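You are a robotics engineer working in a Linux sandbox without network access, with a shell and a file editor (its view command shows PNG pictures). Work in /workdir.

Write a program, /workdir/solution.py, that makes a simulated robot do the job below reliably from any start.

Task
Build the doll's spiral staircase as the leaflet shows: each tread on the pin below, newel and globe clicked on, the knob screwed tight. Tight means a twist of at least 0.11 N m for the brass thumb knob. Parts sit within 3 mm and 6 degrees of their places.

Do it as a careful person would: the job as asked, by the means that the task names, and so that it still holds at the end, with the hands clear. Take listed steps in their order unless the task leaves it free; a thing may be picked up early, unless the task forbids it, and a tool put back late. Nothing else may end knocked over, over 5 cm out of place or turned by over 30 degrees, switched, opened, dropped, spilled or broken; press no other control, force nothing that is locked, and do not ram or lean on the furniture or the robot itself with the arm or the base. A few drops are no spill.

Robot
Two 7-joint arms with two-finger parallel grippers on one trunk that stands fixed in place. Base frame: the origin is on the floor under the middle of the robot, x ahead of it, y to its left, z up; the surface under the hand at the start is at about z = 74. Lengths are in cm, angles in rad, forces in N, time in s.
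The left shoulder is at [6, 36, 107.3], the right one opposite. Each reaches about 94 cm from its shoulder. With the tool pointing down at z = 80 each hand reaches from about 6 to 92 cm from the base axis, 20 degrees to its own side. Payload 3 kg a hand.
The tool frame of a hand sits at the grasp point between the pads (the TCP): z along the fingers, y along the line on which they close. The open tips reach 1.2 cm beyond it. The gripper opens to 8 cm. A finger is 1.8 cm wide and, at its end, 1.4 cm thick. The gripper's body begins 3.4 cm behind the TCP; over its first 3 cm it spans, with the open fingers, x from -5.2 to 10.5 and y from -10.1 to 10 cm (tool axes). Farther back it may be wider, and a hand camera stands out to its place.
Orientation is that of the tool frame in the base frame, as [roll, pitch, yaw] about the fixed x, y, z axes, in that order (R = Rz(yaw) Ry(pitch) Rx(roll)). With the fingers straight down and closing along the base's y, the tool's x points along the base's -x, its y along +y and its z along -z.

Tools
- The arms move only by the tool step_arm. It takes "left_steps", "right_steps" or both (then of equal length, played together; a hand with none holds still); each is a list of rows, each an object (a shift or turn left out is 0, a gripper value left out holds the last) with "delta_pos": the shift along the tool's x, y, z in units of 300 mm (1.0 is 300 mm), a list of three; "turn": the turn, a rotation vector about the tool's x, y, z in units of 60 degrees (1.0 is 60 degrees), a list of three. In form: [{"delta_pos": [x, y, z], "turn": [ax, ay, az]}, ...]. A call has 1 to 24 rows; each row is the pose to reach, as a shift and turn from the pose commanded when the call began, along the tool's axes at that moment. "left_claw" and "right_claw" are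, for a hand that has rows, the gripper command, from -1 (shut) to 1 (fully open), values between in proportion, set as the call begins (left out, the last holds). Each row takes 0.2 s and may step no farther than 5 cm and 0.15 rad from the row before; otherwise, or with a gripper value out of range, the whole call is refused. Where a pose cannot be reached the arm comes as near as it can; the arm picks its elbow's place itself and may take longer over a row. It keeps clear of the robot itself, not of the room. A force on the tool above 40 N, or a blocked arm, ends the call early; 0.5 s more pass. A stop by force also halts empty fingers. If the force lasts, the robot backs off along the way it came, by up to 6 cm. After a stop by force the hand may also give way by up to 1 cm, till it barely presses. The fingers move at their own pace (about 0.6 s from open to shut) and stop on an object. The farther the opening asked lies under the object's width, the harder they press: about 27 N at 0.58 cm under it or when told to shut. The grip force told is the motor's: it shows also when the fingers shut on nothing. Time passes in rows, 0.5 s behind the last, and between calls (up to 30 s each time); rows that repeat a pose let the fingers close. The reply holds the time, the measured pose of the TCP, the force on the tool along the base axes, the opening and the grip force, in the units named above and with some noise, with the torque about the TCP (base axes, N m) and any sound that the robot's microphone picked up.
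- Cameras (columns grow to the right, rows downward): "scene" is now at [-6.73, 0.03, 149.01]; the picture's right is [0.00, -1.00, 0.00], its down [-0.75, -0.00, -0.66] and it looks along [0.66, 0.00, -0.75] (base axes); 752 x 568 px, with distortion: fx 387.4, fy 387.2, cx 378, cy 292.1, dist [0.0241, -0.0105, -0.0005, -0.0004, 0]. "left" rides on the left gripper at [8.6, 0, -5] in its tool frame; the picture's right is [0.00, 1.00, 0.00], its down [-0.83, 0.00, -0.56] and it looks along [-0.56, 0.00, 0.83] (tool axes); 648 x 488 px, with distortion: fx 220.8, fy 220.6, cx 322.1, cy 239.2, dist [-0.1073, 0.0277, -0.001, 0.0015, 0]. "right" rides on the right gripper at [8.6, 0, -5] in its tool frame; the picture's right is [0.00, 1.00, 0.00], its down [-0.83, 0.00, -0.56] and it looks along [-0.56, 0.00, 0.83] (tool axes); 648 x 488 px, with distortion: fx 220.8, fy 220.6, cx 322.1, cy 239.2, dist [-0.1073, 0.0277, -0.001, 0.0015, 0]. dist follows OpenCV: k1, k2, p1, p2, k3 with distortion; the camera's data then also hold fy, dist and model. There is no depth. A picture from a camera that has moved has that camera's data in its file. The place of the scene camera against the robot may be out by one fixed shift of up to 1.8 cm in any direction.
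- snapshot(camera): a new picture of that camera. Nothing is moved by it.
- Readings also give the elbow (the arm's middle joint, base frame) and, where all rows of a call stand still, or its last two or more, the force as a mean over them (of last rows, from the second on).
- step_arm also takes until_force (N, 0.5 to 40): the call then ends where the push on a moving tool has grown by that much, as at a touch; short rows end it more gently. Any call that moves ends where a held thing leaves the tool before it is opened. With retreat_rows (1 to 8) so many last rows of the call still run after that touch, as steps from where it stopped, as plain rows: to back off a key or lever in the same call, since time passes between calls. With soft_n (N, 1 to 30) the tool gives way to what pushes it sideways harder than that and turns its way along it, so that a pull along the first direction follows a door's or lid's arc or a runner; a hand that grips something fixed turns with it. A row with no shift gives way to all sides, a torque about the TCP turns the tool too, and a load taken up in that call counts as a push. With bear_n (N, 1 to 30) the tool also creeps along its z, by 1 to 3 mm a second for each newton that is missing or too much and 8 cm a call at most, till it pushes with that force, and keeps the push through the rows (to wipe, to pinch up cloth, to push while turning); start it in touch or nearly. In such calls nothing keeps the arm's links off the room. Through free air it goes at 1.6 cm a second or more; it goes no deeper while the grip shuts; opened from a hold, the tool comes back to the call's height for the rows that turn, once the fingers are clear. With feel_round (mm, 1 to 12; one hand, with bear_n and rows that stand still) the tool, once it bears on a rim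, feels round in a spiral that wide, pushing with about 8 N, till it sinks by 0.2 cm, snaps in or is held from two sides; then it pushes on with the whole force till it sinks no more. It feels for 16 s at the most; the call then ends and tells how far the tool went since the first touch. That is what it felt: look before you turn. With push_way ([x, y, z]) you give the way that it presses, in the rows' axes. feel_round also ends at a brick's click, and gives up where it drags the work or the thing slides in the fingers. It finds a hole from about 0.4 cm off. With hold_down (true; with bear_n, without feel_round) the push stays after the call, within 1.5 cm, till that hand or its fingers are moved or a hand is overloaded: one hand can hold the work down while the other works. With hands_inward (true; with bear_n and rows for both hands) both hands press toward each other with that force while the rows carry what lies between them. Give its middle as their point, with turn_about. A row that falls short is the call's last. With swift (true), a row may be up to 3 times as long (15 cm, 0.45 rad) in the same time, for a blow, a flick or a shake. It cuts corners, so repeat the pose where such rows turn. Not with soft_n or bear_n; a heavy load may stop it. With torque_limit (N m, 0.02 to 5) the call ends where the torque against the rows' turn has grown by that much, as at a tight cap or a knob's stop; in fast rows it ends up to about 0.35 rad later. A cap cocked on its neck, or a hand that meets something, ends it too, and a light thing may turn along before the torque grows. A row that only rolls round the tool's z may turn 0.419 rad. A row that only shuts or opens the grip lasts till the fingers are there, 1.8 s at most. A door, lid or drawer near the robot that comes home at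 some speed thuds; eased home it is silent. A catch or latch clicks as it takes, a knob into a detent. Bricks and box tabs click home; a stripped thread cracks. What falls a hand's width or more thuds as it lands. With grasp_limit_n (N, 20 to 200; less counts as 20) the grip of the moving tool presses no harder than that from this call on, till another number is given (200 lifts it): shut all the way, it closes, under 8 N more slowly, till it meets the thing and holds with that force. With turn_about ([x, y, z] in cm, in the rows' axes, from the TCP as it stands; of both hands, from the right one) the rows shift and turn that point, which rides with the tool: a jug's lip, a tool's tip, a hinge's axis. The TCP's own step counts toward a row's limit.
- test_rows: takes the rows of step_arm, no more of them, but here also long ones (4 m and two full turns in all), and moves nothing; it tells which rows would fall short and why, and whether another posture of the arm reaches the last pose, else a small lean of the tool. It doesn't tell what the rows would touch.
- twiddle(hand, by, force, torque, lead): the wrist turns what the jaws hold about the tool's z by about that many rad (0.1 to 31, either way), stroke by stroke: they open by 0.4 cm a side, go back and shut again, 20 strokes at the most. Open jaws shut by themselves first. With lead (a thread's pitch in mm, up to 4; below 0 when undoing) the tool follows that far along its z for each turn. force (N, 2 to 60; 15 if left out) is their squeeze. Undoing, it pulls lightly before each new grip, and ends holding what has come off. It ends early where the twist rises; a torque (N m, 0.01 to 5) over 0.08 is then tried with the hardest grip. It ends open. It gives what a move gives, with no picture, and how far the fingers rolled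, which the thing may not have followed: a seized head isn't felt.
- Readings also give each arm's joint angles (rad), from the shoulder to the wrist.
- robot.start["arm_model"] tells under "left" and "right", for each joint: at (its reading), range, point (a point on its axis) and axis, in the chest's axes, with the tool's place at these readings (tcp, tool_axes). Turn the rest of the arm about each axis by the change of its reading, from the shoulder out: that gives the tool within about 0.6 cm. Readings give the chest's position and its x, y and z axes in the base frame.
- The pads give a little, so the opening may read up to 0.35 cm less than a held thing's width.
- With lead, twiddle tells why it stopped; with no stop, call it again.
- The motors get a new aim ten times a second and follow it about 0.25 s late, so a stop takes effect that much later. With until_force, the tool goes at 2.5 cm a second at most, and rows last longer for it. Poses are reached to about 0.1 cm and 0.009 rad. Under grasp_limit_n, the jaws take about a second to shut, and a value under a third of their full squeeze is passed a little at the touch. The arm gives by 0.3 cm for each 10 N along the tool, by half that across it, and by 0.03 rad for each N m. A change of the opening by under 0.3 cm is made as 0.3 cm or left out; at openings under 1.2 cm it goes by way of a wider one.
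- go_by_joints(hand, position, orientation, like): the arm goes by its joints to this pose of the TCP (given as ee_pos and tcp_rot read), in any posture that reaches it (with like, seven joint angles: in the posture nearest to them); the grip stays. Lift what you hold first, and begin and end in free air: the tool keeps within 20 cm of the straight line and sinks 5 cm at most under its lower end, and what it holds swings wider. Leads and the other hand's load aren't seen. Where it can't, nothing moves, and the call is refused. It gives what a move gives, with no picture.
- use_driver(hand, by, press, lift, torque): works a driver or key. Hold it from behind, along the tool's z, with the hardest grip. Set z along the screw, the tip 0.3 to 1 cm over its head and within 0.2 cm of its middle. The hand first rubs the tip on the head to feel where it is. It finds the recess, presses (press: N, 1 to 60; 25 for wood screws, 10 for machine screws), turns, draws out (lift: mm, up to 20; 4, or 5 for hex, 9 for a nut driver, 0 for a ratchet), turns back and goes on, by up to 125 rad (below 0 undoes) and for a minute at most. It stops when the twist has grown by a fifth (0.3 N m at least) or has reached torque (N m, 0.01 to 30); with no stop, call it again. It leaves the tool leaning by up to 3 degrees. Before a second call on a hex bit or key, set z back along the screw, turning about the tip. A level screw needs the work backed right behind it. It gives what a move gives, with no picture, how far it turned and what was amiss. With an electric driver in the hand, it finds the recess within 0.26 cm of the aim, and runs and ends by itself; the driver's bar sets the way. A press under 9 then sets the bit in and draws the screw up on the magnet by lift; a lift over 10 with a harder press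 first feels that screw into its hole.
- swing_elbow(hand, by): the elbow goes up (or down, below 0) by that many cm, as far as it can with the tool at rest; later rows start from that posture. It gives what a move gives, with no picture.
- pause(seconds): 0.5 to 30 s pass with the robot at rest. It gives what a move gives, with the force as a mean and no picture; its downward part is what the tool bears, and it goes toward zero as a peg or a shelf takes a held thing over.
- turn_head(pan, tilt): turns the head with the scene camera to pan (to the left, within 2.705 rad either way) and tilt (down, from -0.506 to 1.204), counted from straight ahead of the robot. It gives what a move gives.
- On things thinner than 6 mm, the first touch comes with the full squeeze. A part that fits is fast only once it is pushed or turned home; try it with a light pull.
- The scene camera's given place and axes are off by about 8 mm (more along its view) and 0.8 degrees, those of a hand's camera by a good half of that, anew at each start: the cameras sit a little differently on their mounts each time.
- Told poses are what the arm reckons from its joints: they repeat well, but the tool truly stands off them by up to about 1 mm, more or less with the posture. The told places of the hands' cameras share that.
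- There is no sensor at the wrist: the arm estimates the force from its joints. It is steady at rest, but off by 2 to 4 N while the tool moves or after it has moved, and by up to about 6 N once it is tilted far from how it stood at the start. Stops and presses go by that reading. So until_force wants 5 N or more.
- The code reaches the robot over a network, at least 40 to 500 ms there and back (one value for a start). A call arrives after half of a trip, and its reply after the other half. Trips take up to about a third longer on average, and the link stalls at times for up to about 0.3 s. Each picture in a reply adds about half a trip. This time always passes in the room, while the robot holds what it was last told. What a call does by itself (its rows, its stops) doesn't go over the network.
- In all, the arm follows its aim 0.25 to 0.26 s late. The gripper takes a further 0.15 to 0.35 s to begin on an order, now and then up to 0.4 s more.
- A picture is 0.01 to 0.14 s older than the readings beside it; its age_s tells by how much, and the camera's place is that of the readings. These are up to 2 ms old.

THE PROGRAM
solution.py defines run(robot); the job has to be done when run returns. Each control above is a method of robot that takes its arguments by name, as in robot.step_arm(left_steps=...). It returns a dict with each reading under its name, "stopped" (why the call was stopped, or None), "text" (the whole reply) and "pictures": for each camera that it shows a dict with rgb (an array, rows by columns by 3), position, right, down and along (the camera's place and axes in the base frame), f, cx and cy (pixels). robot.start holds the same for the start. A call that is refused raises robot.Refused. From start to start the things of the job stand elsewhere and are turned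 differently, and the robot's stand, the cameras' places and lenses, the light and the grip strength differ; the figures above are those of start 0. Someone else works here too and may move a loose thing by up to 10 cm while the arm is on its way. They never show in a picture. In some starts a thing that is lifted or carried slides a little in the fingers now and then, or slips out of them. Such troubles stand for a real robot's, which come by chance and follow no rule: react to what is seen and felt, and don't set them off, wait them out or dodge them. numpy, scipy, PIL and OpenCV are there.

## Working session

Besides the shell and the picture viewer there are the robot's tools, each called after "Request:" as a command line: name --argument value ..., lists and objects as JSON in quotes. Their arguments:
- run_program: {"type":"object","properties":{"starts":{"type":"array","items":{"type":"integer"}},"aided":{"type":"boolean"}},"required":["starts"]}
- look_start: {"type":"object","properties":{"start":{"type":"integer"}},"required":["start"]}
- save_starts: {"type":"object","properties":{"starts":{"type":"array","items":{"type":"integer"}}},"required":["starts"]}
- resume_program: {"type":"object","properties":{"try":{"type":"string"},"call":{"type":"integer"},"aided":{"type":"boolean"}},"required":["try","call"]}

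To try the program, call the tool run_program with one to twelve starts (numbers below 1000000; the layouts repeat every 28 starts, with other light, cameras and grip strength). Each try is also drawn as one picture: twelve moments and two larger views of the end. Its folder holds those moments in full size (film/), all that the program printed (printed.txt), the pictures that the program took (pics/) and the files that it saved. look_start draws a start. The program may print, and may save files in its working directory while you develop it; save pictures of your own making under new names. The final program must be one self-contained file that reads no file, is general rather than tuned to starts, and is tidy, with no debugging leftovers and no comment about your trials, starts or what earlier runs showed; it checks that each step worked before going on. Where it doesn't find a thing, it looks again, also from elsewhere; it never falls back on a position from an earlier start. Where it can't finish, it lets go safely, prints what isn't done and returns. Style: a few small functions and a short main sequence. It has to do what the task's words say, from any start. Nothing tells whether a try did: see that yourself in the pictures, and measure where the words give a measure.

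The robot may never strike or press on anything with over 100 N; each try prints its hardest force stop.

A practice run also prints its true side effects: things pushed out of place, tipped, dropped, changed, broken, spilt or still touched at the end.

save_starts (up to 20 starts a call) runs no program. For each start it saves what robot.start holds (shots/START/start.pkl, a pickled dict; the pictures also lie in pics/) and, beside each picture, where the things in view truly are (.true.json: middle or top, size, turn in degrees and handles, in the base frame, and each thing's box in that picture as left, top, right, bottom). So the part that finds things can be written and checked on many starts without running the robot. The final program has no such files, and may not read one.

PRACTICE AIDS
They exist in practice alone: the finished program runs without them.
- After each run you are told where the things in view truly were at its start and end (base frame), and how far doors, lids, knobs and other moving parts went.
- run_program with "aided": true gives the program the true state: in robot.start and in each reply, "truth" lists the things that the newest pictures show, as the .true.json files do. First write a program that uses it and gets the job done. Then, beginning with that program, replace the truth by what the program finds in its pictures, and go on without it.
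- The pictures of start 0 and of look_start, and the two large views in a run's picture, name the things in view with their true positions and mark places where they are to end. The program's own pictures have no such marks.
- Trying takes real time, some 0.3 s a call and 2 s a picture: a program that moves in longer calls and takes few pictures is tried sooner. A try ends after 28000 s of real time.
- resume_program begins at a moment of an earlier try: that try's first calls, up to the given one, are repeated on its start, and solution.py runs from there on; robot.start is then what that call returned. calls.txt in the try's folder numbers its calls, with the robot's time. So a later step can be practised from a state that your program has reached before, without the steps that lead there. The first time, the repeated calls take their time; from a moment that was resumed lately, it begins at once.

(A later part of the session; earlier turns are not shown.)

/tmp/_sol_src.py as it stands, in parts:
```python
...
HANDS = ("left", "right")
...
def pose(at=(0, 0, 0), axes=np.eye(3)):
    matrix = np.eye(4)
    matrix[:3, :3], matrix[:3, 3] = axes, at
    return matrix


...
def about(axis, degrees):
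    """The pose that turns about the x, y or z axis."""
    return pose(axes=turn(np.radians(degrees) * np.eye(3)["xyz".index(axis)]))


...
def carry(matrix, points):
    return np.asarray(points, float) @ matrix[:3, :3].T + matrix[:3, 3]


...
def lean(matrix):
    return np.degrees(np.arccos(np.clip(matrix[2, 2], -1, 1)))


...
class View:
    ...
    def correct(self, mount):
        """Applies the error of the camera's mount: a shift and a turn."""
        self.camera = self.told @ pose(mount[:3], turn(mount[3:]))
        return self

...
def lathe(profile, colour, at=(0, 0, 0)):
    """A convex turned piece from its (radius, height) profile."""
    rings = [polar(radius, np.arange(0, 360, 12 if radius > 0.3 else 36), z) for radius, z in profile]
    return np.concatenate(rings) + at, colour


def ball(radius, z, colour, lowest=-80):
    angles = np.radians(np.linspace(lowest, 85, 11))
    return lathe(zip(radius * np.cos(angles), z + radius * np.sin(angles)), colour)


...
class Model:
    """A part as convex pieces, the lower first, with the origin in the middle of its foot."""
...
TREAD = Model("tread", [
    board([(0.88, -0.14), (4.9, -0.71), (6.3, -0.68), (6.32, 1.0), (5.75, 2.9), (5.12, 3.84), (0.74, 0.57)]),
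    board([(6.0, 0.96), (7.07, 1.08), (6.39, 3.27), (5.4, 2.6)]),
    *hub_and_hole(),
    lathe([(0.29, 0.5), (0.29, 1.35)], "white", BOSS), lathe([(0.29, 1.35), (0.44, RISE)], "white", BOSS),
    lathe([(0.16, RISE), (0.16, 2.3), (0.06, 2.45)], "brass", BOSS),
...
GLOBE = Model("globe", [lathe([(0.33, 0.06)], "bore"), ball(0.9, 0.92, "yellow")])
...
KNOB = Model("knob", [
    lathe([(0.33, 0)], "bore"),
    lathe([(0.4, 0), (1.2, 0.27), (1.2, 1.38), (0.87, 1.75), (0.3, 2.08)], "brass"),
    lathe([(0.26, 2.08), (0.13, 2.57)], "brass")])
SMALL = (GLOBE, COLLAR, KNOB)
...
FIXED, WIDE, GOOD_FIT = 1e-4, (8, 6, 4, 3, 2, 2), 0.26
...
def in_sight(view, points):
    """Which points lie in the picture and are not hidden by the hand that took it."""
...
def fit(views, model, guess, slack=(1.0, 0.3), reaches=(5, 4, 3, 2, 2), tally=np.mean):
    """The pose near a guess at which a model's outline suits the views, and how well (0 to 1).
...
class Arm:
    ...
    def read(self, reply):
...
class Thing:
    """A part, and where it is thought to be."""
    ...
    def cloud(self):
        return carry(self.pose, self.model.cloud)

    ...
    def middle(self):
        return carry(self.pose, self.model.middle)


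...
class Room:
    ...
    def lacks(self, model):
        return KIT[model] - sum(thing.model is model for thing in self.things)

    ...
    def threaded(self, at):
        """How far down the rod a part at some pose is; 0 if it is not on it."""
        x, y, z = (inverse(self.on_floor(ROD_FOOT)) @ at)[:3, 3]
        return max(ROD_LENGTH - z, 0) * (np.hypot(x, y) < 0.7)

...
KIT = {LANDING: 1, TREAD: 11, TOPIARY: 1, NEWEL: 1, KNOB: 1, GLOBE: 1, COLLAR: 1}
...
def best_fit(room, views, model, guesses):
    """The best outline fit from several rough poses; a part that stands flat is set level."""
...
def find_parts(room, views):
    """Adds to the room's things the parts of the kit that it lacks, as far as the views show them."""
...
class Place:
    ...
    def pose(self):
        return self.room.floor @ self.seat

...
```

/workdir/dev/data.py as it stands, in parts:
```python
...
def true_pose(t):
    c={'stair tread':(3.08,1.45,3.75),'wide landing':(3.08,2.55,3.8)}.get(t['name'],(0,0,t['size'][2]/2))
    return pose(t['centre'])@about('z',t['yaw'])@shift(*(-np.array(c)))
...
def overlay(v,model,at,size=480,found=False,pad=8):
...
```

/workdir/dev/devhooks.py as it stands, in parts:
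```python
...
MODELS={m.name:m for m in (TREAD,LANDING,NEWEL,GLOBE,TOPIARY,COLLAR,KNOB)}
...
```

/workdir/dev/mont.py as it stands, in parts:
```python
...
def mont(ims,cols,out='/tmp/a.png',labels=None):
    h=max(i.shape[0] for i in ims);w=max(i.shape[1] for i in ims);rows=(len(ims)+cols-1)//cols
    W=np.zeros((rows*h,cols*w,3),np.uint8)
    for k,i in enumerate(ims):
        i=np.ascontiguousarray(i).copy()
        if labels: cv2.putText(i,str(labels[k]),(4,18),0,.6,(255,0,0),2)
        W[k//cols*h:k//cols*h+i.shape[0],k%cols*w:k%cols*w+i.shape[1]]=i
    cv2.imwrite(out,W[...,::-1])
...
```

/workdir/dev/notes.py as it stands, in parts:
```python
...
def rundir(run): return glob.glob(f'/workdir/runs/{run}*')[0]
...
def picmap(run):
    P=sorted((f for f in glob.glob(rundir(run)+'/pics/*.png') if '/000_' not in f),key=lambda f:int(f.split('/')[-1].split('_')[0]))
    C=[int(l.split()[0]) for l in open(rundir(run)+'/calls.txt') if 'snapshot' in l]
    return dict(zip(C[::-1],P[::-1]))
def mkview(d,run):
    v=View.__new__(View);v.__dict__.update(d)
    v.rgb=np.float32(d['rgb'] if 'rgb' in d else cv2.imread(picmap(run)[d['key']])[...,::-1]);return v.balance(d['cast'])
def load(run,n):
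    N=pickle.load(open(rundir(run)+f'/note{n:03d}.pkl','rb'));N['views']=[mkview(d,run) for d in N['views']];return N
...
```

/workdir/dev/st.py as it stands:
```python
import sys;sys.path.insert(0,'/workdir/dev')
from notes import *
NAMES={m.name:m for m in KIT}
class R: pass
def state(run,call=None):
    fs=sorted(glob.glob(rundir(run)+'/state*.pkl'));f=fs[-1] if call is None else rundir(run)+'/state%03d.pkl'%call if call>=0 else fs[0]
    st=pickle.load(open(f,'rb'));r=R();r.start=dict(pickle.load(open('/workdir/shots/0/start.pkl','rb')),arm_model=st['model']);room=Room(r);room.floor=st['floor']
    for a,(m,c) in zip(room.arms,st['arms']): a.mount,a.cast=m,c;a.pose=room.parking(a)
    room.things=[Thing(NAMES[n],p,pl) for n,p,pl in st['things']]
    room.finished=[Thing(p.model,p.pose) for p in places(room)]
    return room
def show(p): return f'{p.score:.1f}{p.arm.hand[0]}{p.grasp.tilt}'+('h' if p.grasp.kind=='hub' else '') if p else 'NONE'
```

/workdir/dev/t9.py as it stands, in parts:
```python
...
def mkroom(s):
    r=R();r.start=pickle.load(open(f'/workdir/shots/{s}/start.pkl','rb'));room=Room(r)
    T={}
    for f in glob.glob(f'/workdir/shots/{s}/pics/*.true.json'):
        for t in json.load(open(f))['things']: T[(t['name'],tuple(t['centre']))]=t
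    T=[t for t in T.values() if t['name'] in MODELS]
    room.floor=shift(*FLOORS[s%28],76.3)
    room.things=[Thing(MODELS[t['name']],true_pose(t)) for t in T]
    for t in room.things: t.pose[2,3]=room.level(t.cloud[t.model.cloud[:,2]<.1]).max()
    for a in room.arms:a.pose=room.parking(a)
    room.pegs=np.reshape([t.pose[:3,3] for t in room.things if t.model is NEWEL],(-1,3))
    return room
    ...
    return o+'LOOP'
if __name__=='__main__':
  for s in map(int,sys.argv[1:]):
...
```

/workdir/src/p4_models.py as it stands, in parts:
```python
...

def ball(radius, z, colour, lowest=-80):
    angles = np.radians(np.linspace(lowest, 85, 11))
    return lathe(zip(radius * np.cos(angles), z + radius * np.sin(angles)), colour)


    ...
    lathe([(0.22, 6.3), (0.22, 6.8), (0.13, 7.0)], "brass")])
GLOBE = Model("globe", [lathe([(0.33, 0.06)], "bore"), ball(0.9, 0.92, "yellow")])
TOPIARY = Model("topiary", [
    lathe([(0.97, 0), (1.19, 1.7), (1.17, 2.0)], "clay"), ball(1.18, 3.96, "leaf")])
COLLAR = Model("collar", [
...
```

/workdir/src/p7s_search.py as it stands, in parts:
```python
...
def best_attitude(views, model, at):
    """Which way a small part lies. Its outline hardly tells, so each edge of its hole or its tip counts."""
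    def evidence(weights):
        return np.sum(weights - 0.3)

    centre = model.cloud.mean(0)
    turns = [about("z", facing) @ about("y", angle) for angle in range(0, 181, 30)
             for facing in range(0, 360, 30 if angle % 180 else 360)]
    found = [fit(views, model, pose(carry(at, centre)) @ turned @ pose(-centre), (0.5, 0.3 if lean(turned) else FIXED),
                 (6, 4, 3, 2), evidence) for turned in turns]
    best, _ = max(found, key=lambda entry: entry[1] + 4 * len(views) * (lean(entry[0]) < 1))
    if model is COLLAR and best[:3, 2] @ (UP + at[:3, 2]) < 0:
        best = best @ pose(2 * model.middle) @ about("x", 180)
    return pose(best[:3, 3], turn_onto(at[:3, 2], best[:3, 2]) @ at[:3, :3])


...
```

```bash
cd /workdir && cat > dev/fp.py <<'E'
"""find_parts on the recorded survey: python fp.py RUN..."""
import sys;sys.path.insert(0,'/workdir/dev')
from st import *
def pics(run):
    P=sorted((f for f in glob.glob(rundir(run)+'/pics/*.png') if '/000_' not in f),key=lambda f:int(f.split('/')[-1].split('_')[0]))
    return [f for f in P if 'scene' not in f]
def surveyed(run):
    D,(floor,m)=pickle.load(open(rundir(run)+'/views.pkl','rb'));room=state(run,-1);V=[]
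    for d,f in zip(D,pics(run)):
        assert d['hand'] in f
        V.append(mkview(dict(d,rgb=cv2.imread(f)[...,::-1],cast=room.arms[HANDS.index(d['hand'])].cast),run).correct(m[d['hand']]))
    return room,V
if __name__=='__main__':
  import sol
  for run in sys.argv[1:]:
    room,V=surveyed(run);old=room.things;room.things=[];t0=time.time()
    find_parts(room,V)
    s=int(run.split('start')[1])%28;T={}
    for f in glob.glob(f'/workdir/shots/{s}/pics/*.true.json'):
        for t in json.load(open(f))['things']: T[(t['name'],tuple(t['centre']))]=t
    T=[Thing(MODELS[t['name']],true_pose(t)) for t in T.values() if t['name'] in MODELS]
    out=[]
    for t in room.things:
        c=[u for u in (T if t.model is not GLOBE else old) if u.model is t.model]
        e=min([np.linalg.norm((u.middle-t.middle)[:2]) for u in c],default=-1)
        vs=sorted([v for v in V if in_sight(v,t.middle[None])[0]],key=lambda v:np.linalg.norm(v.eye-t.middle))[:7]
        q=fit(vs,t.model,t.pose,(.02,.002),(2,))[1]
        if t.model is not TREAD or e>.3 or lean(t.pose)>3: out.append(f'{t.model.name[:3]} e{e:.2f} L{lean(t.pose):.0f} q{q:.2f}')
    print(run,'lacks',[m.name for m in KIT if room.lacks(m)],' | '.join(out),round(time.time()-t0),flush=True)
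E
(export OMP_NUM_THREADS=1; timeout 570 python dev/fp.py 031_start40 031_start42 031_start48 031_start51 > /tmp/ka.txt 2>&1 & timeout 570 python dev/fp.py 031_start53 031_start58 031_start59 031_start63 > /tmp/kb.txt 2>&1; wait); cat /tmp/ka.txt /tmp/kb.txt
```

```text
031_start40 lacks [] top e0.09 L0 q0.77 | new e0.08 L0 q0.73 | col e0.09 L0 q0.70 | kno e0.10 L0 q0.62 | glo e0.02 L0 q0.50 | lan e0.06 L9 q0.43 41
031_start42 lacks [] kno e0.05 L41 q0.65 | top e0.02 L0 q0.68 | new e0.02 L0 q0.65 | col e0.02 L0 q0.64 | glo e0.02 L0 q0.63 | tre e0.08 L17 q0.43 | tre e0.06 L16 q0.42 | lan e0.08 L0 q0.38 40
031_start48 lacks [] new e0.05 L0 q0.74 | top e0.03 L0 q0.70 | kno e0.03 L0 q0.64 | col e0.07 L0 q0.67 | glo e0.05 L0 q0.66 | lan e0.16 L0 q0.47 36
031_start51 lacks [] new e0.02 L0 q0.75 | top e0.03 L0 q0.71 | glo e0.01 L0 q0.75 | col e0.02 L0 q0.66 | kno e0.03 L0 q0.60 | lan e0.33 L0 q0.47 | tre e0.09 L15 q0.41 35
031_start53 lacks [] new e0.03 L0 q0.73 | top e0.02 L0 q0.70 | col e0.03 L0 q0.69 | kno e0.04 L0 q0.64 | glo e0.01 L0 q0.74 | tre e0.07 L15 q0.45 | lan e0.02 L0 q0.44 37
031_start58 lacks [] new e0.06 L0 q0.69 | kno e0.07 L0 q0.70 | col e0.06 L0 q0.68 | top e0.07 L0 q0.68 | glo e0.01 L0 q0.56 | lan e0.13 L0 q0.41 43
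031_start59 lacks [] top e0.06 L0 q0.76 | new e0.02 L0 q0.72 | kno e0.03 L0 q0.63 | col e0.03 L0 q0.69 | glo e0.01 L0 q0.72 | lan e0.03 L0 q0.34 42
031_start63 lacks [] new e0.06 L0 q0.69 | col e0.02 L0 q0.70 | top e0.06 L0 q0.70 | kno e0.03 L0 q0.60 | glo e0.01 L0 q0.69 | tre e0.04 L15 q0.48 | lan e0.15 L0 q0.44 36
```

```bash
cd /workdir && grep STOCK runs/031_start42/printed.txt | head -2 | cut -c1-700; cat > /tmp/k1.py <<'E'
import sys;sys.path.insert(0,'/workdir/dev')
from fp import *
run='031_start42';room,V=surveyed(run)
k=[t for t in room.things if t.model is KNOB][0]
at,q=best_fit(room,V,KNOB,[k.pose]);print(k.pose,at,q,lean(at))
vs=sorted([v for v in V if in_sight(v,k.middle[None])[0]],key=lambda v:np.linalg.norm(v.eye-k.middle))[:5]
mont([overlay(v,KNOB,at,320) for v in vs]+[overlay(v,KNOB,k.pose,320) for v in vs],5)
E
python /tmp/k1.py
```

```text
STOCK c44 lacks [] top[63.1, 5.5, 77.6] new[58.8, -3.6, 78.5] kno[53.0, 12.1, 75.0]L132 col[55.1, 3.6, 75.9] tre[79.0, 15.9, 78.7] tre[59.4, 16.0, 78.7] tre[77.9, 31.6, 78.7] tre[62.0, -38.6, 78.7] tre[58.1, -13.8, 78.7] tre[69.2, -22.4, 78.7] tre[73.4, -32.7, 78.7] tre[79.2, -21.3, 78.7] tre[57.4, 26.7, 78.7] tre[66.7, 38.3, 78.1]L17 tre[87.9, 29.4, 78.3]L16 glo[69.0, -39.3, 75.9] lan[83.5, -42.2, 78.7]
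STOCK c98 lacks [] new[58.8, -3.6, 78.5] top[60.7, 5.9, 76.2]L91 kno[53.0, 12.1, 75.0]L134 col[55.1, 3.6, 76.0] tre[79.0, 15.9, 78.7] tre[59.4, 16.0, 78.8] tre[62.0, -38.6, 78.7] tre[69.1, -22.4, 78.7] tre[77.9, 31.6, 78.7] tre[73.4, -32.7, 78.7] tre[58.1, -13.8, 78.7] tre[79.2, -21.3, 78.7] tre[57.4, 26.7, 78.7] tre[66.7, 38.3, 78.1]L17 tre[87.9, 29.4, 78.3]L15 glo[69.0, -39.3, 75.9] lan[83.5, -42.2, 78.7]
[[ 0.09  -0.995 -0.042 53.065]
 [-0.661 -0.091  0.745 11.171]
 [-0.745 -0.039 -0.666 75.836]
 [ 0.     0.     0.     1.   ]] [[-0.755 -0.047 -0.654 53.59 ]
 [ 0.093 -0.995 -0.035 11.831]
 [-0.649 -0.087  0.756 74.638]
 [ 0.     0.     0.     1.   ]] 0.6561667110031696 40.8906558025538
```

View /tmp/a.png

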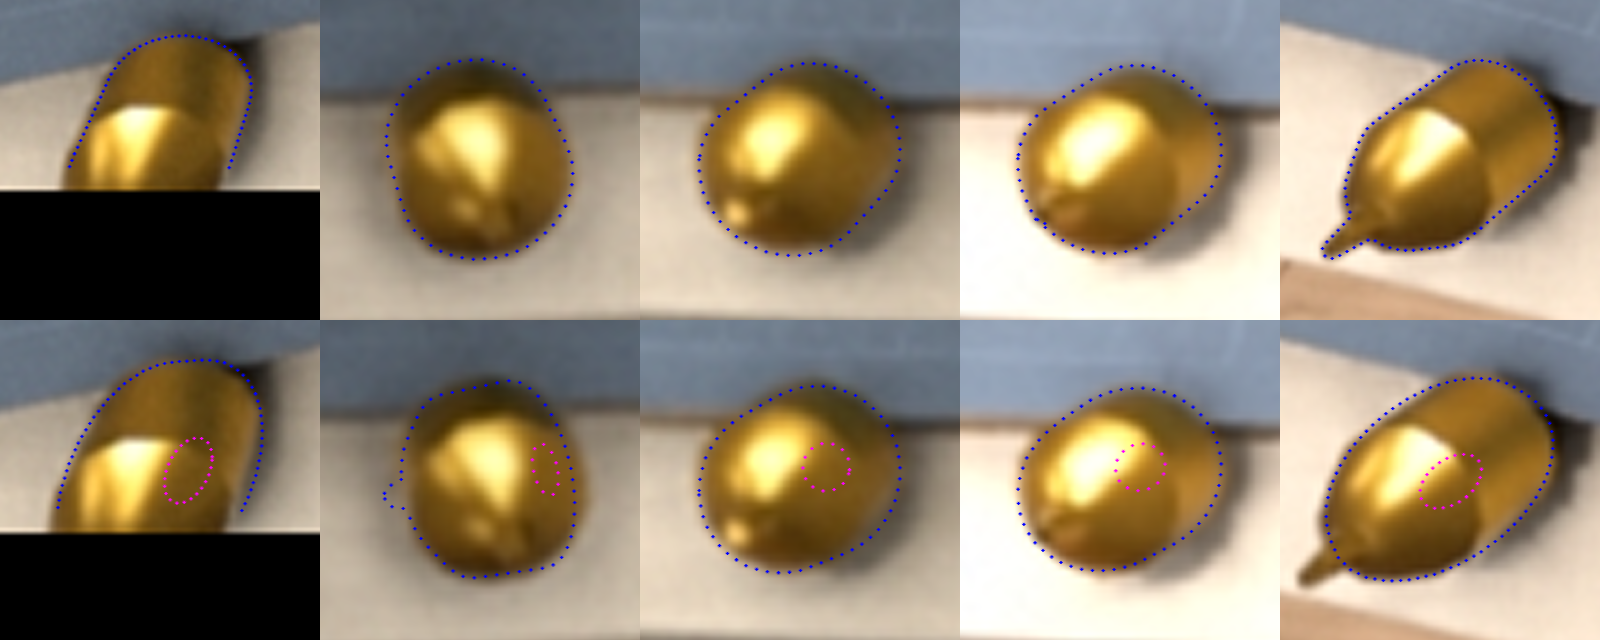

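```bash
cd /workdir && grep -n "globe" runs/031_start42/printed.txt | cut -c1-200 | head -40; cat > /tmp/k2.py <<'E'
import sys;sys.path.insert(0,'/workdir/dev')
from fp import *
ims=[]
for run in ['031_start42','031_start40','031_start48','031_start51','031_start53','031_start58','031_start59','031_start63']:
  room=state(run,-1)
  for l in open(rundir(run)+'/printed.txt'):
    if l.startswith('[') and ' refit ' in l and any(m.name in l for m in SMALL):
        n=int(l[1:l.index(']')]);N=load(run,n);m=ALL[N['model']]
        if len(N['views'])<2 or room.threaded(N['at']): continue
        t=time.time();at,q=best_fit(room,N['views'],m,[N['guess']])
        q1=fit(N['views'][-1:],m,at,(.05,.01),(2,))[1]
        print(run,n,m.name,len(N['views']),'lean %.0f q %.2f %.2f'%(lean(at),q,q1),'old lean %.0f'%lean(N['at']),(carry(at,m.middle)-carry(N['at'],m.middle)).round(2),'%.1fs'%(time.time()-t))
E
python /tmp/k2.py
```

```text
79:PLAN c304 globe z6.3 right waist -15 score 1.55 from [ 69.  -39.3  74.9] lean 0 (6s)
82:[34] c313 refit globe at [ 68.95 -39.35  74.93] [-0.  -0.  -0.2] d [-0.02 -0.05  0.01] [ 0. -0.  0.] q 0.28
83:   TROUBLE c313 the globe is not where it should be
84:the globe is not where it should be; looking again
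87:PLAN c357 globe z6.3 right waist 15 score 1.55 from [ 69.  -39.3  74.9] lean 0 (6s)
88:[35] c362 refit globe at [ 68.97 -39.34  74.93] [ 0.  -0.   0.1] d [-0.05 -0.02  0.01] [ 0. -0.  0.] q 0.33
89:[36] c364 refit globe at [ 68.98 -39.32  74.9 ] [ 0.  -0.   0.1] d [ 0.01  0.02 -0.03] [ 0. -0.  0.] q 0.31
93:[37] c375 hold globe d [-0.01 -0.03  0.02] [-0.  0. -0.] q 0.40 w [-8.56, 5.54, 7.74, -0.1, -0.3, 15.1] g 1.5
96:[39] c380 hold globe d [ 0.    0.01 -0.01] [-0.  0. -0.] q 0.43 w [-7.84, 2.16, 6.33, 0.6, -0.4, 14.3] g 1.5
98:[40] c382 hold globe d [ 0.   -0.02 -0.01] [-0.  0.  0.] q 0.36 w [-8.37, 1.86, 6.33, -1.0, -0.2, 10.2] g 1.5
99:[41] c384 hold globe d [-0.   -0.01  0.01] [-0. -0. -0.] q 0.35 w [-8.57, 1.97, 7.01, -1.1, 0.2, 10.2] g 1.5
102:[42] c388 hold globe d [ 0.01  0.04 -0.03] [-0.  0.  0.] q 0.32 w [-7.18, 2.66, 5.85, -0.5, -1.0, 15.6] g 1.5
103:   TROUBLE c391 the globe does not click on
104:the globe does not click on; looking again
105:[43] c396 hold globe d [-0.   -0.02  0.  ] [-0.  0. -0.] q 0.30 w [-15.61, 0.2, 0.76, -0.1, -0.0, 0.1] g 1.5
107:[44] c402 refit globe at [59.76 -3.02 74.96] [-0.  0. -0.] d [-0.17  0.02  0.01] [-0.  0. -0.] q 0.03
108:   TROUBLE c402 the globe is not where it should be
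111:PLAN c444 globe z6.3 STOPOVER knob right waist 30 score 1.60 from [53.  12.4 74.7] lean 42 (3s)
124:PLAN c510 globe z6.3 STOPOVER knob left waist 45 score 1.50 from [57.5  3.  75.9] lean 60 (10s)
137:PLAN c577 globe z6.3 right waist 0 score 2.03 from [61.2 -4.  74.9] lean 0 (2s)
138:[53] c582 refit globe at [61.13 -4.04 74.94] [ 0.  -0.   0.5] d [-0.07 -0.03 -0.  ] [ 0.  0. -0.] q 0.29
139:   TROUBLE c582 the globe is not where it should be
140:the globe is not where it should be; looking again
142:PLAN c624 globe z6.3 left waist 0 score 2.03 from [61.2 -4.  74.9] lean 0 (5s)
143:[54] c631 refit globe at [61.22 -3.98 74.98] [ 0.  -0.   0.8] d [0.   0.02 0.04] [-0.  0.  0.] q 0.38
144:[55] c633 refit globe at [61.23 -3.97 75.01] [-0.  -0.   0.8] d [0.   0.01 0.03] [-0. -0.  0.] q 0.31
145:   TROUBLE c633 the globe is not where it should be
146:the globe is not where it should be; looking again
148:PLAN c674 globe z6.3 right waist 0 score 1.99 from [61.2 -4.  74.9] lean 0 (8s)
149:[56] c679 refit globe at [61.18 -4.02 74.91] [-0.  -0.   0.8] d [-0.04 -0.01 -0.03] [-0. -0.  0.] q 0.30
150:[57] c681 refit globe at [61.18 -4.03 74.88] [ 0.  -0.   0.8] d [-0.   -0.   -0.03] [ 0. -0.  0.] q 0.26
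151:   TROUBLE c681 the globe is not where it should be
152:the globe is not where it should be; looking again
153:   TROUBLE c681 the globe could not be put in its place
154:Not done: the globe could not be put in its place. The knob is not tight; not in place: {'landing': 1, 'tread': 11, 'knob': 1, 'globe': 1, 'collar': 1}
159:SUMMARY t 1498.5 calls 684 | c57 the topiary has slipped out of the fingers | c184 the fingers cannot get at the topiary | c313 the globe is not where it should be | c391 the globe does not click 
031_start42 3 collar 2 lean 0 q 0.70 0.69 old lean 0 [-0.    0.01 -0.02] 0.9s
031_start42 4 collar 3 lean 0 q 0.68 0.67 old lean 0 [-0.    0.01 -0.02] 1.3s
031_start42 6 collar 2 lean 0 q 0.76 0.83 old lean 0 [ 0.02  0.01 -0.04] 0.9s
031_start42 34 globe 2 lean 0 q 0.62 0.52 old lean 0 [ 0.02  0.01 -0.02] 0.8s
031_start42 35 globe 2 lean 0 q 0.72 0.70 old lean 0 [-0.02 -0.   -0.  ] 0.8s
031_start42 36 globe 3 lean 0 q 0.69 0.65 old lean 0 [-0.   -0.    0.01] 1.2s
031_start42 44 globe 2 lean 0 q 0.04 0.03 old lean 0 [ 0.25 -0.49 -0.04] 0.0s
031_start42 45 knob 2 lean 38 q 0.64 0.74 old lean 49 [-0.28  0.33 -0.03] 0.9s
031_start42 46 knob 3 lean 38 q 0.66 0.72 old lean 45 [-0.25  0.32  0.01] 1.3s
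031_start42 48 knob 2 lean 0 q 0.08 0.07 old lean 0 [-0.06 -0.17 -0.  ] 0.0s
031_start42 49 knob 2 lean 128 q 0.59 0.68 old lean 59 [-0.73 -0.21 -0.51] 0.9s
031_start42 50 knob 3 lean 130 q 0.62 0.75 old lean 56 [-0.71 -0.19 -0.58] 1.4s
031_start42 52 knob 2 lean 0 q 0.05 0.05 old lean 0 [-0.01 -0.66  0.  ] 0.0s
031_start42 53 globe 2 lean 98 q 0.57 0.55 old lean 0 [ 0.04  0.04 -0.01] 0.8s
031_start42 54 globe 2 lean 0 q 0.64 0.59 old lean 0 [-0.   -0.02 -0.04] 0.8s
031_start42 55 globe 3 lean 94 q 0.59 0.45 old lean 0 [-0.    0.02  0.02] 1.2s
031_start42 56 globe 2 lean 0 q 0.58 0.60 old lean 0 [-0.01 -0.01  0.  ] 0.8s
031_start42 57 globe 3 lean 0 q 0.51 0.43 old lean 0 [-0.02 -0.03  0.03] 1.2s
031_start40 16 globe 2 lean 0 q 0.61 0.74 old lean 0 [-0.02 -0.02  0.02] 0.9s
031_start40 17 globe 3 lean 0 q 0.62 0.61 old lean 0 [-0.03 -0.02  0.03] 1.2s
031_start51 12 globe 2 lean 0 q 0.69 0.73 old lean 0 [-0.    0.01  0.  ] 0.8s
031_start51 13 globe 3 lean 0 q 0.64 0.58 old lean 0 [ 0.   -0.    0.02] 1.2s
031_start51 166 collar 2 lean 0 q 0.66 0.65 old lean 0 [ 0.   -0.   -0.02] 0.9s
031_start51 167 collar 3 lean 0 q 0.65 0.63 old lean 0 [ 0.   -0.01 -0.01] 1.4s
031_start51 173 knob 2 lean 0 q 0.51 0.41 old lean 0 [ 0.04  0.01 -0.1 ] 0.9s
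031_start51 175 knob 2 lean 0 q 0.56 0.72 old lean 0 [ 0.04  0.   -0.05] 0.9s
031_start51 176 knob 2 lean 0 q 0.38 0.34 old lean 0 [ 0.01  0.03 -0.07] 0.9s
031_start51 177 knob 3 lean 0 q 0.34 0.31 old lean 0 [ 0.01  0.01 -0.07] 1.4s
031_start58 16 globe 2 lean 0 q 0.55 0.51 old lean 0 [0.02 0.02 0.01] 0.8s
031_start58 17 globe 3 lean 0 q 0.46 0.37 old lean 0 [ 0.    0.01 -0.01] 1.2s
031_start58 22 globe 2 lean 0 q 0.61 0.69 old lean 0 [-0.04 -0.05 -0.06] 0.8s
031_start58 23 globe 2 lean 0 q 0.63 0.58 old lean 0 [ 0.01  0.01 -0.02] 0.8s
031_start58 24 globe 3 lean 0 q 0.57 0.49 old lean 0 [ 0.    0.01 -0.02] 1.2s
031_start58 27 globe 2 lean 0 q 0.74 0.81 old lean 0 [ 0.07 -0.59 -0.03] 0.8s
031_start58 28 globe 2 lean 0 q 0.74 0.81 old lean 0 [-0.01 -0.   -0.01] 0.8s
031_start58 29 globe 3 lean 0 q 0.72 0.71 old lean 0 [-0.01 -0.   -0.01] 1.2s
031_start58 31 globe 2 lean 0 q 0.73 0.79 old lean 0 [-0.02 -0.01 -0.03] 0.8s
031_start58 32 globe 2 lean 0 q 0.72 0.75 old lean 0 [-0.  0.  0.] 0.8s
031_start58 33 globe 3 lean 0 q 0.68 0.63 old lean 0 [-0.    0.01 -0.02] 1.2s
031_start58 42 globe 2 lean 0 q 0.73 0.75 old lean 0 [-0.01 -0.01 -0.03] 0.8s
031_start58 43 globe 2 lean 0 q 0.74 0.77 old lean 0 [-0.01 -0.   -0.01] 0.8s
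031_start58 44 globe 3 lean 0 q 0.72 0.68 old lean 0 [-0.01  0.   -0.01] 1.2s
031_start58 46 globe 2 lean 0 q 0.68 0.78 old lean 0 [-0.01  0.38 -0.04] 0.8s
031_start58 47 globe 2 lean 0 q 0.76 0.82 old lean 0 [-0.01 -0.    0.  ] 0.8s
031_start58 48 globe 3 lean 0 q 0.72 0.70 old lean 0 [-0.01 -0.    0.01] 1.1s
031_start58 50 globe 2 lean 0 q 0.75 0.80 old lean 0 [-0.01 -0.   -0.01] 0.8s
031_start58 51 globe 2 lean 0 q 0.73 0.75 old lean 0 [-0.02 -0.   -0.  ] 0.8s
031_start58 52 globe 3 lean 0 q 0.65 0.52 old lean 0 [-0.02 -0.01 -0.01] 1.1s
031_start59 12 globe 2 lean 0 q 0.74 0.77 old lean 0 [-0.   -0.    0.01] 0.8s
031_start59 13 globe 3 lean 0 q 0.69 0.62 old lean 0 [-0.01 -0.    0.01] 1.1s
031_start59 24 globe 2 lean 0 q 0.70 0.81 old lean 0 [-0.01  0.   -0.02] 0.8s
031_start59 25 globe 2 lean 0 q 0.76 0.79 old lean 0 [-0. -0. -0.] 0.8s
031_start59 26 globe 3 lean 0 q 0.69 0.56 old lean 0 [-0.    0.   -0.01] 1.2s
031_start59 31 globe 2 lean 0 q 0.03 0.03 old lean 0 [ 0.06 -0.22 -0.03] 0.0s
031_start59 32 globe 2 lean 0 q 0.66 0.62 old lean 0 [0.   0.   0.01] 0.8s
031_start59 33 globe 3 lean 0 q 0.60 0.54 old lean 0 [0.01 0.   0.02] 1.1s
031_start59 38 globe 2 lean 0 q 0.63 0.68 old lean 0 [ 0.   -0.03 -0.05] 0.8s
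031_start59 39 globe 2 lean 0 q 0.65 0.65 old lean 0 [0.   0.01 0.01] 0.8s
031_start59 40 globe 3 lean 0 q 0.62 0.64 old lean 0 [0.01 0.01 0.01] 1.2s
031_start59 45 globe 2 lean 0 q 0.06 0.05 old lean 0 [ 0.22  0.02 -0.03] 0.0s
031_start59 46 globe 2 lean 0 q 0.66 0.70 old lean 0 [0.   0.   0.03] 0.8s
031_start59 47 globe 3 lean 0 q 0.64 0.60 old lean 0 [-0.    0.    0.03] 1.1s
031_start59 52 globe 2 lean 0 q 0.61 0.65 old lean 0 [-0.02 -0.01 -0.03] 0.8s
031_start59 53 globe 2 lean 0 q 0.62 0.71 old lean 0 [-0.02 -0.01 -0.03] 0.8s
031_start59 54 globe 3 lean 0 q 0.59 0.54 old lean 0 [-0.03  0.03 -0.05] 1.1s
031_start59 60 globe 2 lean 89 q 0.63 0.63 old lean 0 [ 0.26 -0.28 -0.45] 0.8s
031_start59 61 globe 2 lean 0 q 0.63 0.59 old lean 0 [ 0.    0.01 -0.01] 0.8s
031_start59 62 globe 3 lean 0 q 0.56 0.48 old lean 0 [-0.    0.02 -0.02] 1.2s
031_start59 67 globe 2 lean 95 q 0.62 0.69 old lean 0 [ 0.04  0.08 -0.07] 0.8s
031_start63 12 globe 2 lean 0 q 0.01 0.01 old lean 0 [ 0.3  -0.16  0.  ] 0.0s
031_start63 13 globe 2 lean 0 q 0.74 0.79 old lean 0 [-0.  0.  0.] 0.8s
031_start63 14 globe 3 lean 0 q 0.69 0.62 old lean 0 [-0.    0.    0.01] 1.1sTraceback (most recent call last):
  File "/tmp/k2.py", line 8, in <module>
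    n=int(l[1:l.index(']')]);N=load(run,n);m=ALL[N['model']]
                               ~~~~^^^^^^^
  File "/workdir/dev/notes.py", line 15, in load
    N=pickle.load(open(rundir(run)+f'/note{n:03d}.pkl','rb'));N['views']=[mkview(d,run) for d in N['views']];return N
                                                                          ~~~~~~^^^^^^^
  File "/workdir/dev/notes.py", line 13, in mkview
    v.rgb=np.float32(d['rgb'] if 'rgb' in d else cv2.imread(picmap(run)[d['key']])[...,::-1]);return v.balance(d['cast'])
                                                            ~~~~~~~~~~~^^^^^^^^^^
KeyError: 697
```

```bash
cd /workdir && cat > /tmp/k3.py <<'E'
import sys;sys.path.insert(0,'/workdir/dev')
from fp import *
ims=[];L=[]
for run,n in [('031_start42',55),('031_start42',57),('031_start42',53),('031_start59',60),('031_start59',62),('031_start59',67),('031_start59',54)]:
    room=state(run,-1);N=load(run,n);m=ALL[N['model']]
    at,q=best_fit(room,N['views'],m,[N['guess']])
    for v in N['views']: ims.append(overlay(v,m,at,260));L.append(f'{run[-2:]} {n} L{lean(at):.0f}')
mont(ims,6,labels=L)
E
python /tmp/k3.py
```

```text
(no output)
```

View /tmp/a.png

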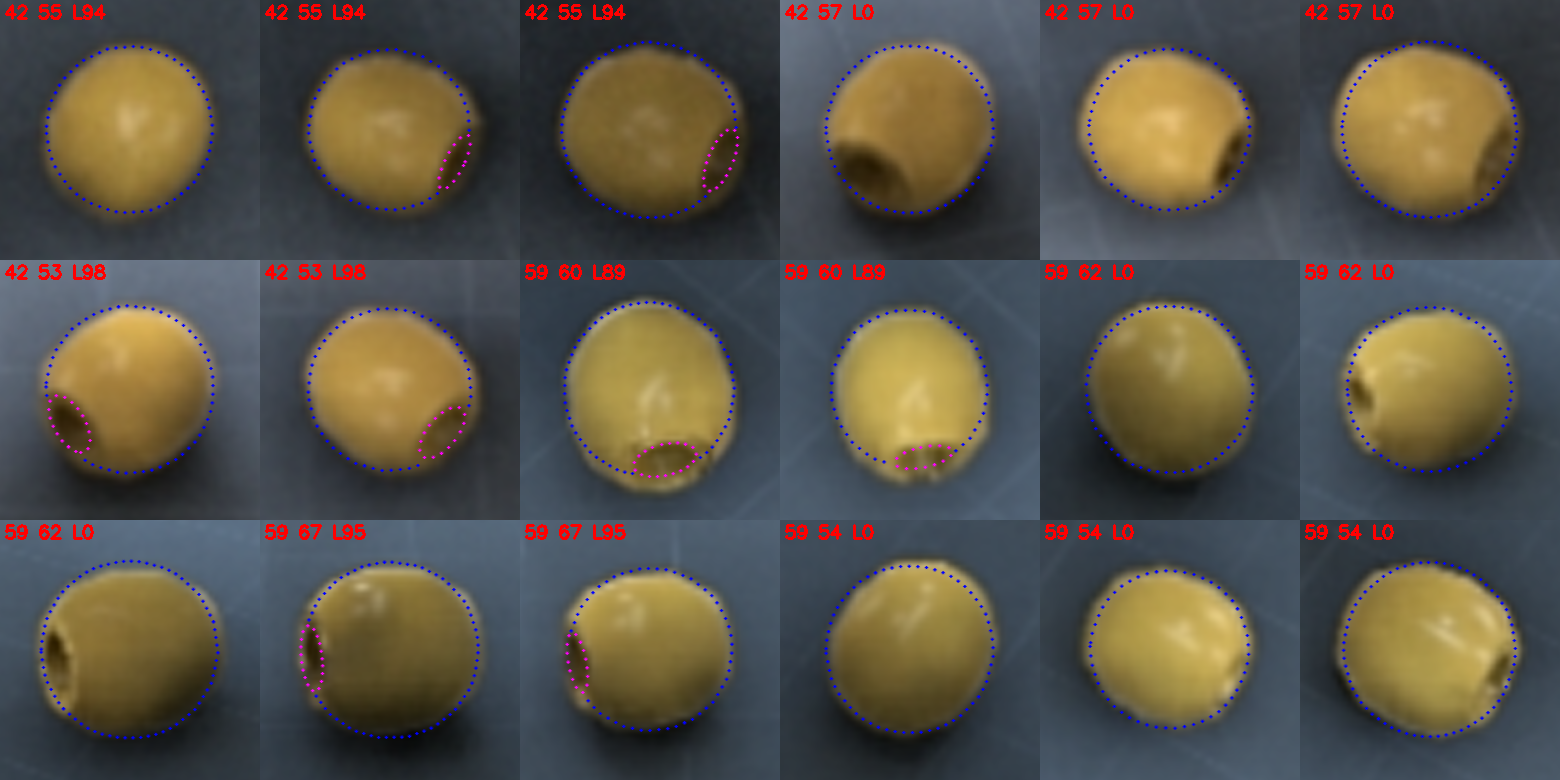

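```bash
cd /workdir && cat > /tmp/k4.py <<'E'
import sys;sys.path.insert(0,'/workdir/dev')
from fp import *
def margins(views,model,at):
    ev=lambda w:np.sum(w-.3)
    centre=model.cloud.mean(0)
    turns=[about("z",f)@about("y",a) for a in range(0,181,30) for f in range(0,360,30 if a%180 else 360)]
    found=[fit(views,model,pose(carry(at,centre))@t@pose(-centre),(0.5,0.3 if lean(t) else FIXED),(6,4,3,2),ev) for t in turns]
    b=max(found[1:],key=lambda e:e[1]);return (b[1]-found[0][1])/len(views),lean(b[0])
UPR=[('031_start42',36),('031_start42',35),('031_start40',17),('031_start40',16),('031_start51',13),('031_start58',17),('031_start58',24),('031_start58',33),('031_start59',13),('031_start59',26),('031_start63',14),('031_start63',13)]
ROL=[('031_start42',53),('031_start42',54),('031_start42',55),('031_start42',56),('031_start42',57),('031_start59',60),('031_start59',61),('031_start59',62),('031_start59',67),('031_start59',54),('031_start59',47),('031_start59',40)]
MS={'old':GLOBE,
'neck':Model('globe',[lathe([(0.35,0)],'bore'),lathe([(0.5,0),(0.5,0.25)],'yellow'),ball(0.89,0.98,'yellow',-55)]),
'neck2':Model('globe',[lathe([(0.3,0)],'bore'),lathe([(0.55,0),(0.55,0.25)],'yellow'),ball(0.89,0.95,'yellow',-55)]),
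'big':Model('globe',[lathe([(0.4,0.05)],'bore'),(np.r_[lathe([(0.5,0.05)],'')[0],ball(0.89,0.95,'yellow',-45)[0]],'yellow')]),
}
for name,m in MS.items():
    for S in (UPR,ROL):
        print(name,' '.join('%.1f/%.0f'%margins(load(r,n)['views'],m,load(r,n)['at']) for r,n in S),flush=True)
E
python /tmp/k4.py; python dev/notes.py 031_start59 -s -l 14:19 27:30
```

```text
old 1.0/38 0.8/26 1.2/34 0.2/57 0.9/31 2.9/75 0.8/32 1.0/35 0.2/26 0.7/32 0.9/28 0.6/58
old 3.3/101 2.9/94 3.1/96 4.2/97 3.8/97 5.7/90 1.8/102 2.5/94 4.3/100 2.8/27 0.9/33 2.8/101
neck 0.2/22 0.7/9 1.4/15 0.1/19 0.3/11 2.6/54 5.0/53 1.4/45 1.6/13 0.1/45 1.1/19 -0.4/25
neck 3.1/66 2.9/55 4.2/55 3.4/100 6.2/100 9.4/95 5.0/59 8.1/61 12.0/58 2.5/65 2.3/58 2.7/56
neck2 0.8/31 1.1/6 2.3/14 0.7/20 0.2/19 4.6/27 7.2/50 1.4/43 3.6/35 0.5/40 1.6/40 1.6/24
neck2 4.1/103 2.2/52 5.6/62 3.7/101 7.6/101 11.0/97 5.7/56 8.4/59 13.1/59 3.8/54 5.2/55 4.9/102
big 0.3/17 0.9/15 -0.1/46 0.6/15 1.7/17 2.4/78 5.4/45 1.0/14 0.0/46 2.2/17 0.4/16 0.1/21
big 8.3/92 5.4/90 8.1/95 8.7/95 10.3/96 10.9/95 7.5/93 10.0/87 13.5/91 7.5/90 8.3/93 5.8/94
```

View /tmp/a.png

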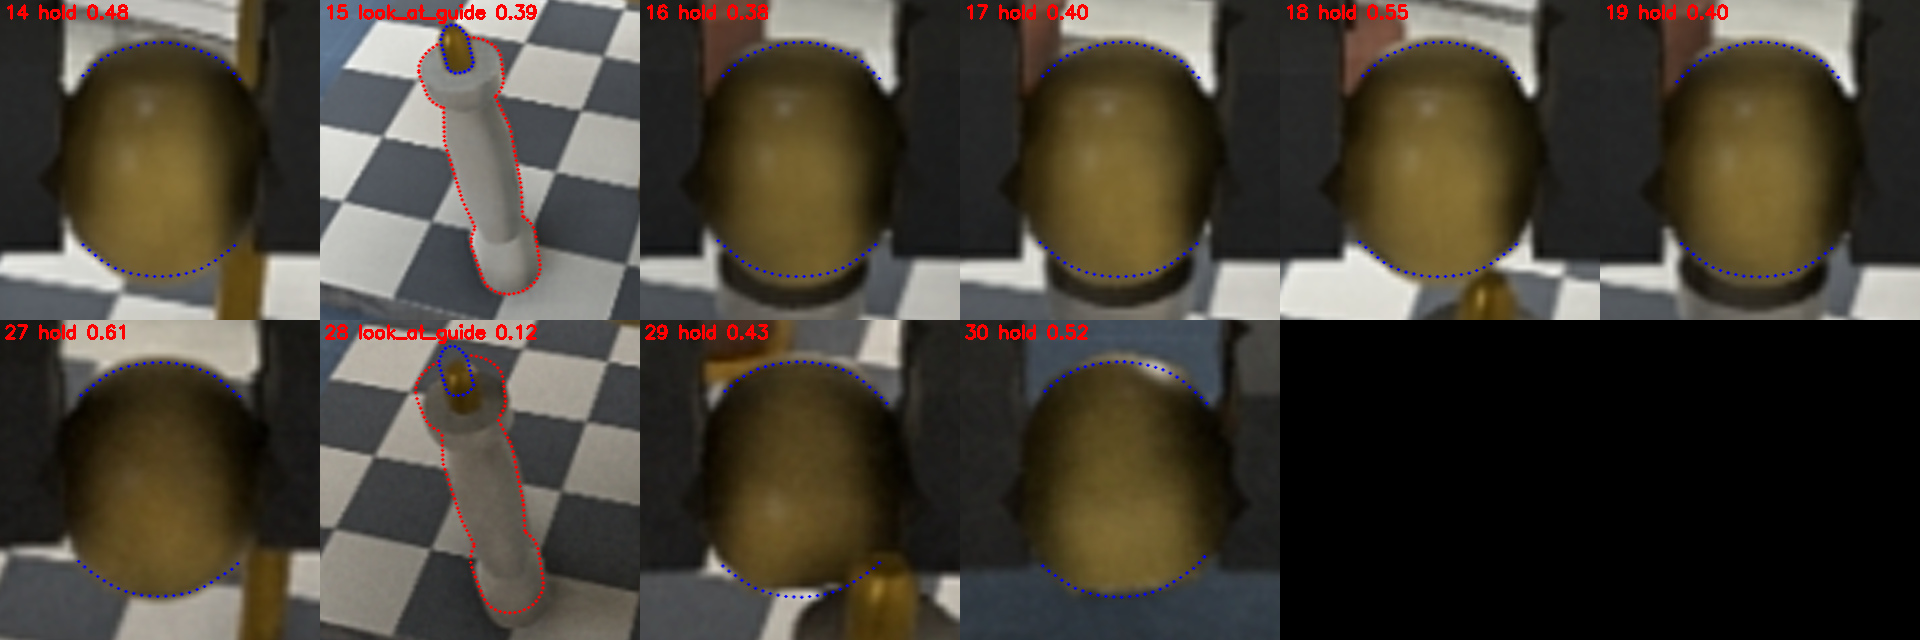

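```bash
cd /workdir && python - <<'E'
s=open('src/p4_models.py').read()
s=s.replace('''def ball(radius, z, colour, lowest=-80):
    angles = np.radians(np.linspace(lowest, 85, 11))
    return lathe(zip(radius * np.cos(angles), z + radius * np.sin(angles)), colour)
''','''def arc(radius, z, lowest=-80):
    """The profile of a ball, from some latitude up."""
    angles = np.radians(np.linspace(lowest, 85, 11))
    return list(zip(radius * np.cos(angles), z + radius * np.sin(angles)))
''')
s=s.replace('''GLOBE = Model("globe", [lathe([(0.33, 0.06)], "bore"), ball(0.9, 0.92, "yellow")])''','''GLOBE = Model("globe", [lathe([(0.4, 0.03)], "bore"), lathe([(0.5, 0.03), *arc(0.89, 0.94, -45)], "yellow")])''')
s=s.replace('''ball(1.18, 3.96, "leaf")''','''lathe(arc(1.18, 3.96), "leaf")''')
open('src/p4_models.py','w').write(s)
s=open('src/p7s_search.py').read()
s=s.replace('''    best, _ = max(found, key=lambda entry: entry[1] + 4 * len(views) * (lean(entry[0]) < 1))
''','''    found = [entry for entry in found if not (model is GLOBE and 1 < lean(entry[0]) < 60)]
    best, _ = max(found, key=lambda entry: entry[1] + 4 * len(views) * (lean(entry[0]) < 1))
''')
open('src/p7s_search.py','w').write(s)
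E
grep -n "ball(" src/*; python /tmp/k2.py 2>&1 | grep globe | awk '{printf "%s/%s:L%s,%s,%s%s%s ", substr($1,10),$2,$6,$9,$13,$14,$15} END{print ""}'
```

```text
42/34:L0,0.58,[0.010.02 42/35:L0,0.74,[-0.020.010. 42/36:L0,0.68,[-0.010.0.01] 42/44:L0,0.03,[0.18-0.49 42/53:L93,0.68,[-0.02-0.03-0.01] 42/54:L60,0.65,[-0.03-0.0.02] 42/55:L94,0.52,[0.040.01 42/56:L95,0.66,[0.060.04 42/57:L96,0.48,[0.050.03 40/16:L0,0.74,[-0.02-0.020.03] 40/17:L0,0.65,[-0.-0.020.04] 51/12:L0,0.74,[0.0.010. 51/13:L0,0.63,[0.0.010.02] 58/16:L0,0.53,[0.010.010.01] 58/17:L0,0.34,[0.020.02 58/22:L0,0.61,[-0.07-0.08-0.05] 58/23:L0,0.62,[0.0.02 58/24:L74,0.61,[-0.06-0.060.06] 58/27:L0,0.82,[0.08-0.6 58/28:L0,0.82,[-0.010.01-0.01] 58/29:L0,0.72,[-0.020.-0.01] 58/31:L0,0.81,[-0.-0.-0.02] 58/32:L0,0.77,[0.-0.01 58/33:L0,0.67,[0.0. 58/42:L0,0.76,[-0.01-0.01-0.02] 58/43:L0,0.77,[0.0. 58/44:L0,0.71,[-0.-0.-0.01] 58/46:L0,0.79,[0.010.38 58/47:L0,0.82,[-0.01-0.-0. 58/48:L0,0.72,[-0.-0.010.01] 58/50:L0,0.81,[0.010. 58/51:L0,0.72,[-0.020.-0. 58/52:L0,0.60,[-0.01-0.01-0.01] 59/12:L0,0.79,[-0.01-0.0.02] 59/13:L0,0.69,[-0.-0.0.01] 59/24:L0,0.81,[-0.030.-0.01] 59/25:L0,0.77,[-0.0.-0.01] 59/26:L0,0.59,[-0.0.01-0.01] 59/31:L0,0.03,[0.010.18 59/32:L99,0.78,[-0.02-0.010.01] 59/33:L98,0.69,[-0.01-0.010. 59/38:L104,0.78,[0.02-0.01 59/39:L95,0.66,[-0.0.02-0.01] 59/40:L87,0.68,[-0.01-0.01-0.02] 59/45:L0,0.56,[1.010.1 59/46:L92,0.76,[0.010. 59/47:L90,0.65,[0.04-0.01 59/52:L93,0.73,[-0.05-0.03-0.07] 59/53:L91,0.81,[0.020.040.05] 59/54:L92,0.71,[-0.010.080. 59/60:L98,0.83,[0.07-0.13 59/61:L85,0.71,[-0.040.06-0.04] 59/62:L86,0.60,[-0.030.06-0.04] 59/67:L94,0.75,[-0.030.04-0.05] 63/12:L0,0.01,[0.31-0.16 63/13:L0,0.79,[-0.0.010. 63/14:L0,0.68,[0.010.010.02] 
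```

```bash
cd /workdir && sed -i "s/for run,n in \[.*\]:/for run,n in [('031_start58',24),('031_start58',17),('031_start42',54),('031_start58',29)]:/" /tmp/k3.py && python /tmp/k3.py; grep -n "globe" runs/031_start58/printed.txt | cut -c1-150 | sed -n 1,22p
```

```text
31:PLAN c126 globe z6.3 right waist 0 score 1.83 from [43.  11.1 74. ] lean 0 (1s)
32:[16] c133 refit globe at [43.   11.1  73.99] [-0.  0. -1.] d [-0.04 -0.03 -0.01] [-0.  0.  0.] q 0.48
34:[17] c137 refit globe at [42.99 11.06 74.02] [-0. -0. -1.] d [-0.01 -0.04  0.03] [-0. -0. -0.] q 0.41
38:[18] c148 hold globe d [ 0.   -0.04 -0.08] [-0.  0. -0.] q 0.50 w [-8.55, -0.31, 7.78, 0.1, 0.1, 164.4] g 1.62
43:[20] c153 hold globe d [-0.    0.02 -0.43] [-0. -0.  0.] q 0.45 w [-8.4, 3.31, 6.47, -2.9, -1.0, 164.3] g 1.53
44:   TROUBLE c156 the globe does not click on
45:the globe does not click on; looking again
50:[21] c166 hold globe d [-0.    0.   -0.04] [0. 0. 0.] q 0.25 w [-15.56, 0.01, 0.64, 0.2, 0.1, 45.5] g 1.53
52:[22] c172 refit globe at [49.88  1.83 74.97] [-0. -0. 45.] d [-0.09 -0.2   0.03] [-0. -0. -0.] q 0.32
58:PLAN c222 globe z6.3 left waist 0 score 2.07 from [49.9  1.9 74.9] lean 0 (1s)
59:[23] c228 refit globe at [49.93  1.9  74.93] [-0.   0.   0.8] d [0.01 0.03 0.01] [-0. -0. -0.] q 0.30
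60:[24] c230 refit globe at [49.93  1.9  74.94] [-0.   0.   0.8] d [ 0.01 -0.    0.01] [-0.  0. -0.] q 0.30
61:[25] c237 hold globe d [0. 0. 0.] [0. 0. 0.] q 0.07 w [-8.5, -0.33, 7.76, 0.2, -0.2, 165.0] g 1.62
62:   TROUBLE c237 the globe does not show in the fingers
63:the globe does not show in the fingers; looking again
66:[26] c243 hold globe d [0. 0. 0.] [0. 0. 0.] q 0.05 w [-15.53, -0.05, 0.49, -0.0, 0.0, 45.1] g 1.62
68:[27] c249 refit globe at [49.85  1.94 74.94] [-0. -0. 45.] d [-0.13 -0.09  0.  ] [-0. -0.  0.] q 0.09
69:   TROUBLE c249 the globe is not where it should be
72:PLAN c296 globe z6.3 left waist 0 score 2.03 from [49.9  1.3 74.9] lean 0 (1s)
73:[28] c302 refit globe at [49.99  1.36 74.92] [ 0.  -0.   0.2] d [0.05 0.03 0.01] [-0. -0. -0.] q 0.39
75:[29] c306 refit globe at [49.98  1.38 74.94] [ 0.  -0.   0.2] d [-0.01  0.01  0.02] [ 0. -0.  0.] q 0.37
77:   TROUBLE c309 the globe does not come up freely
```

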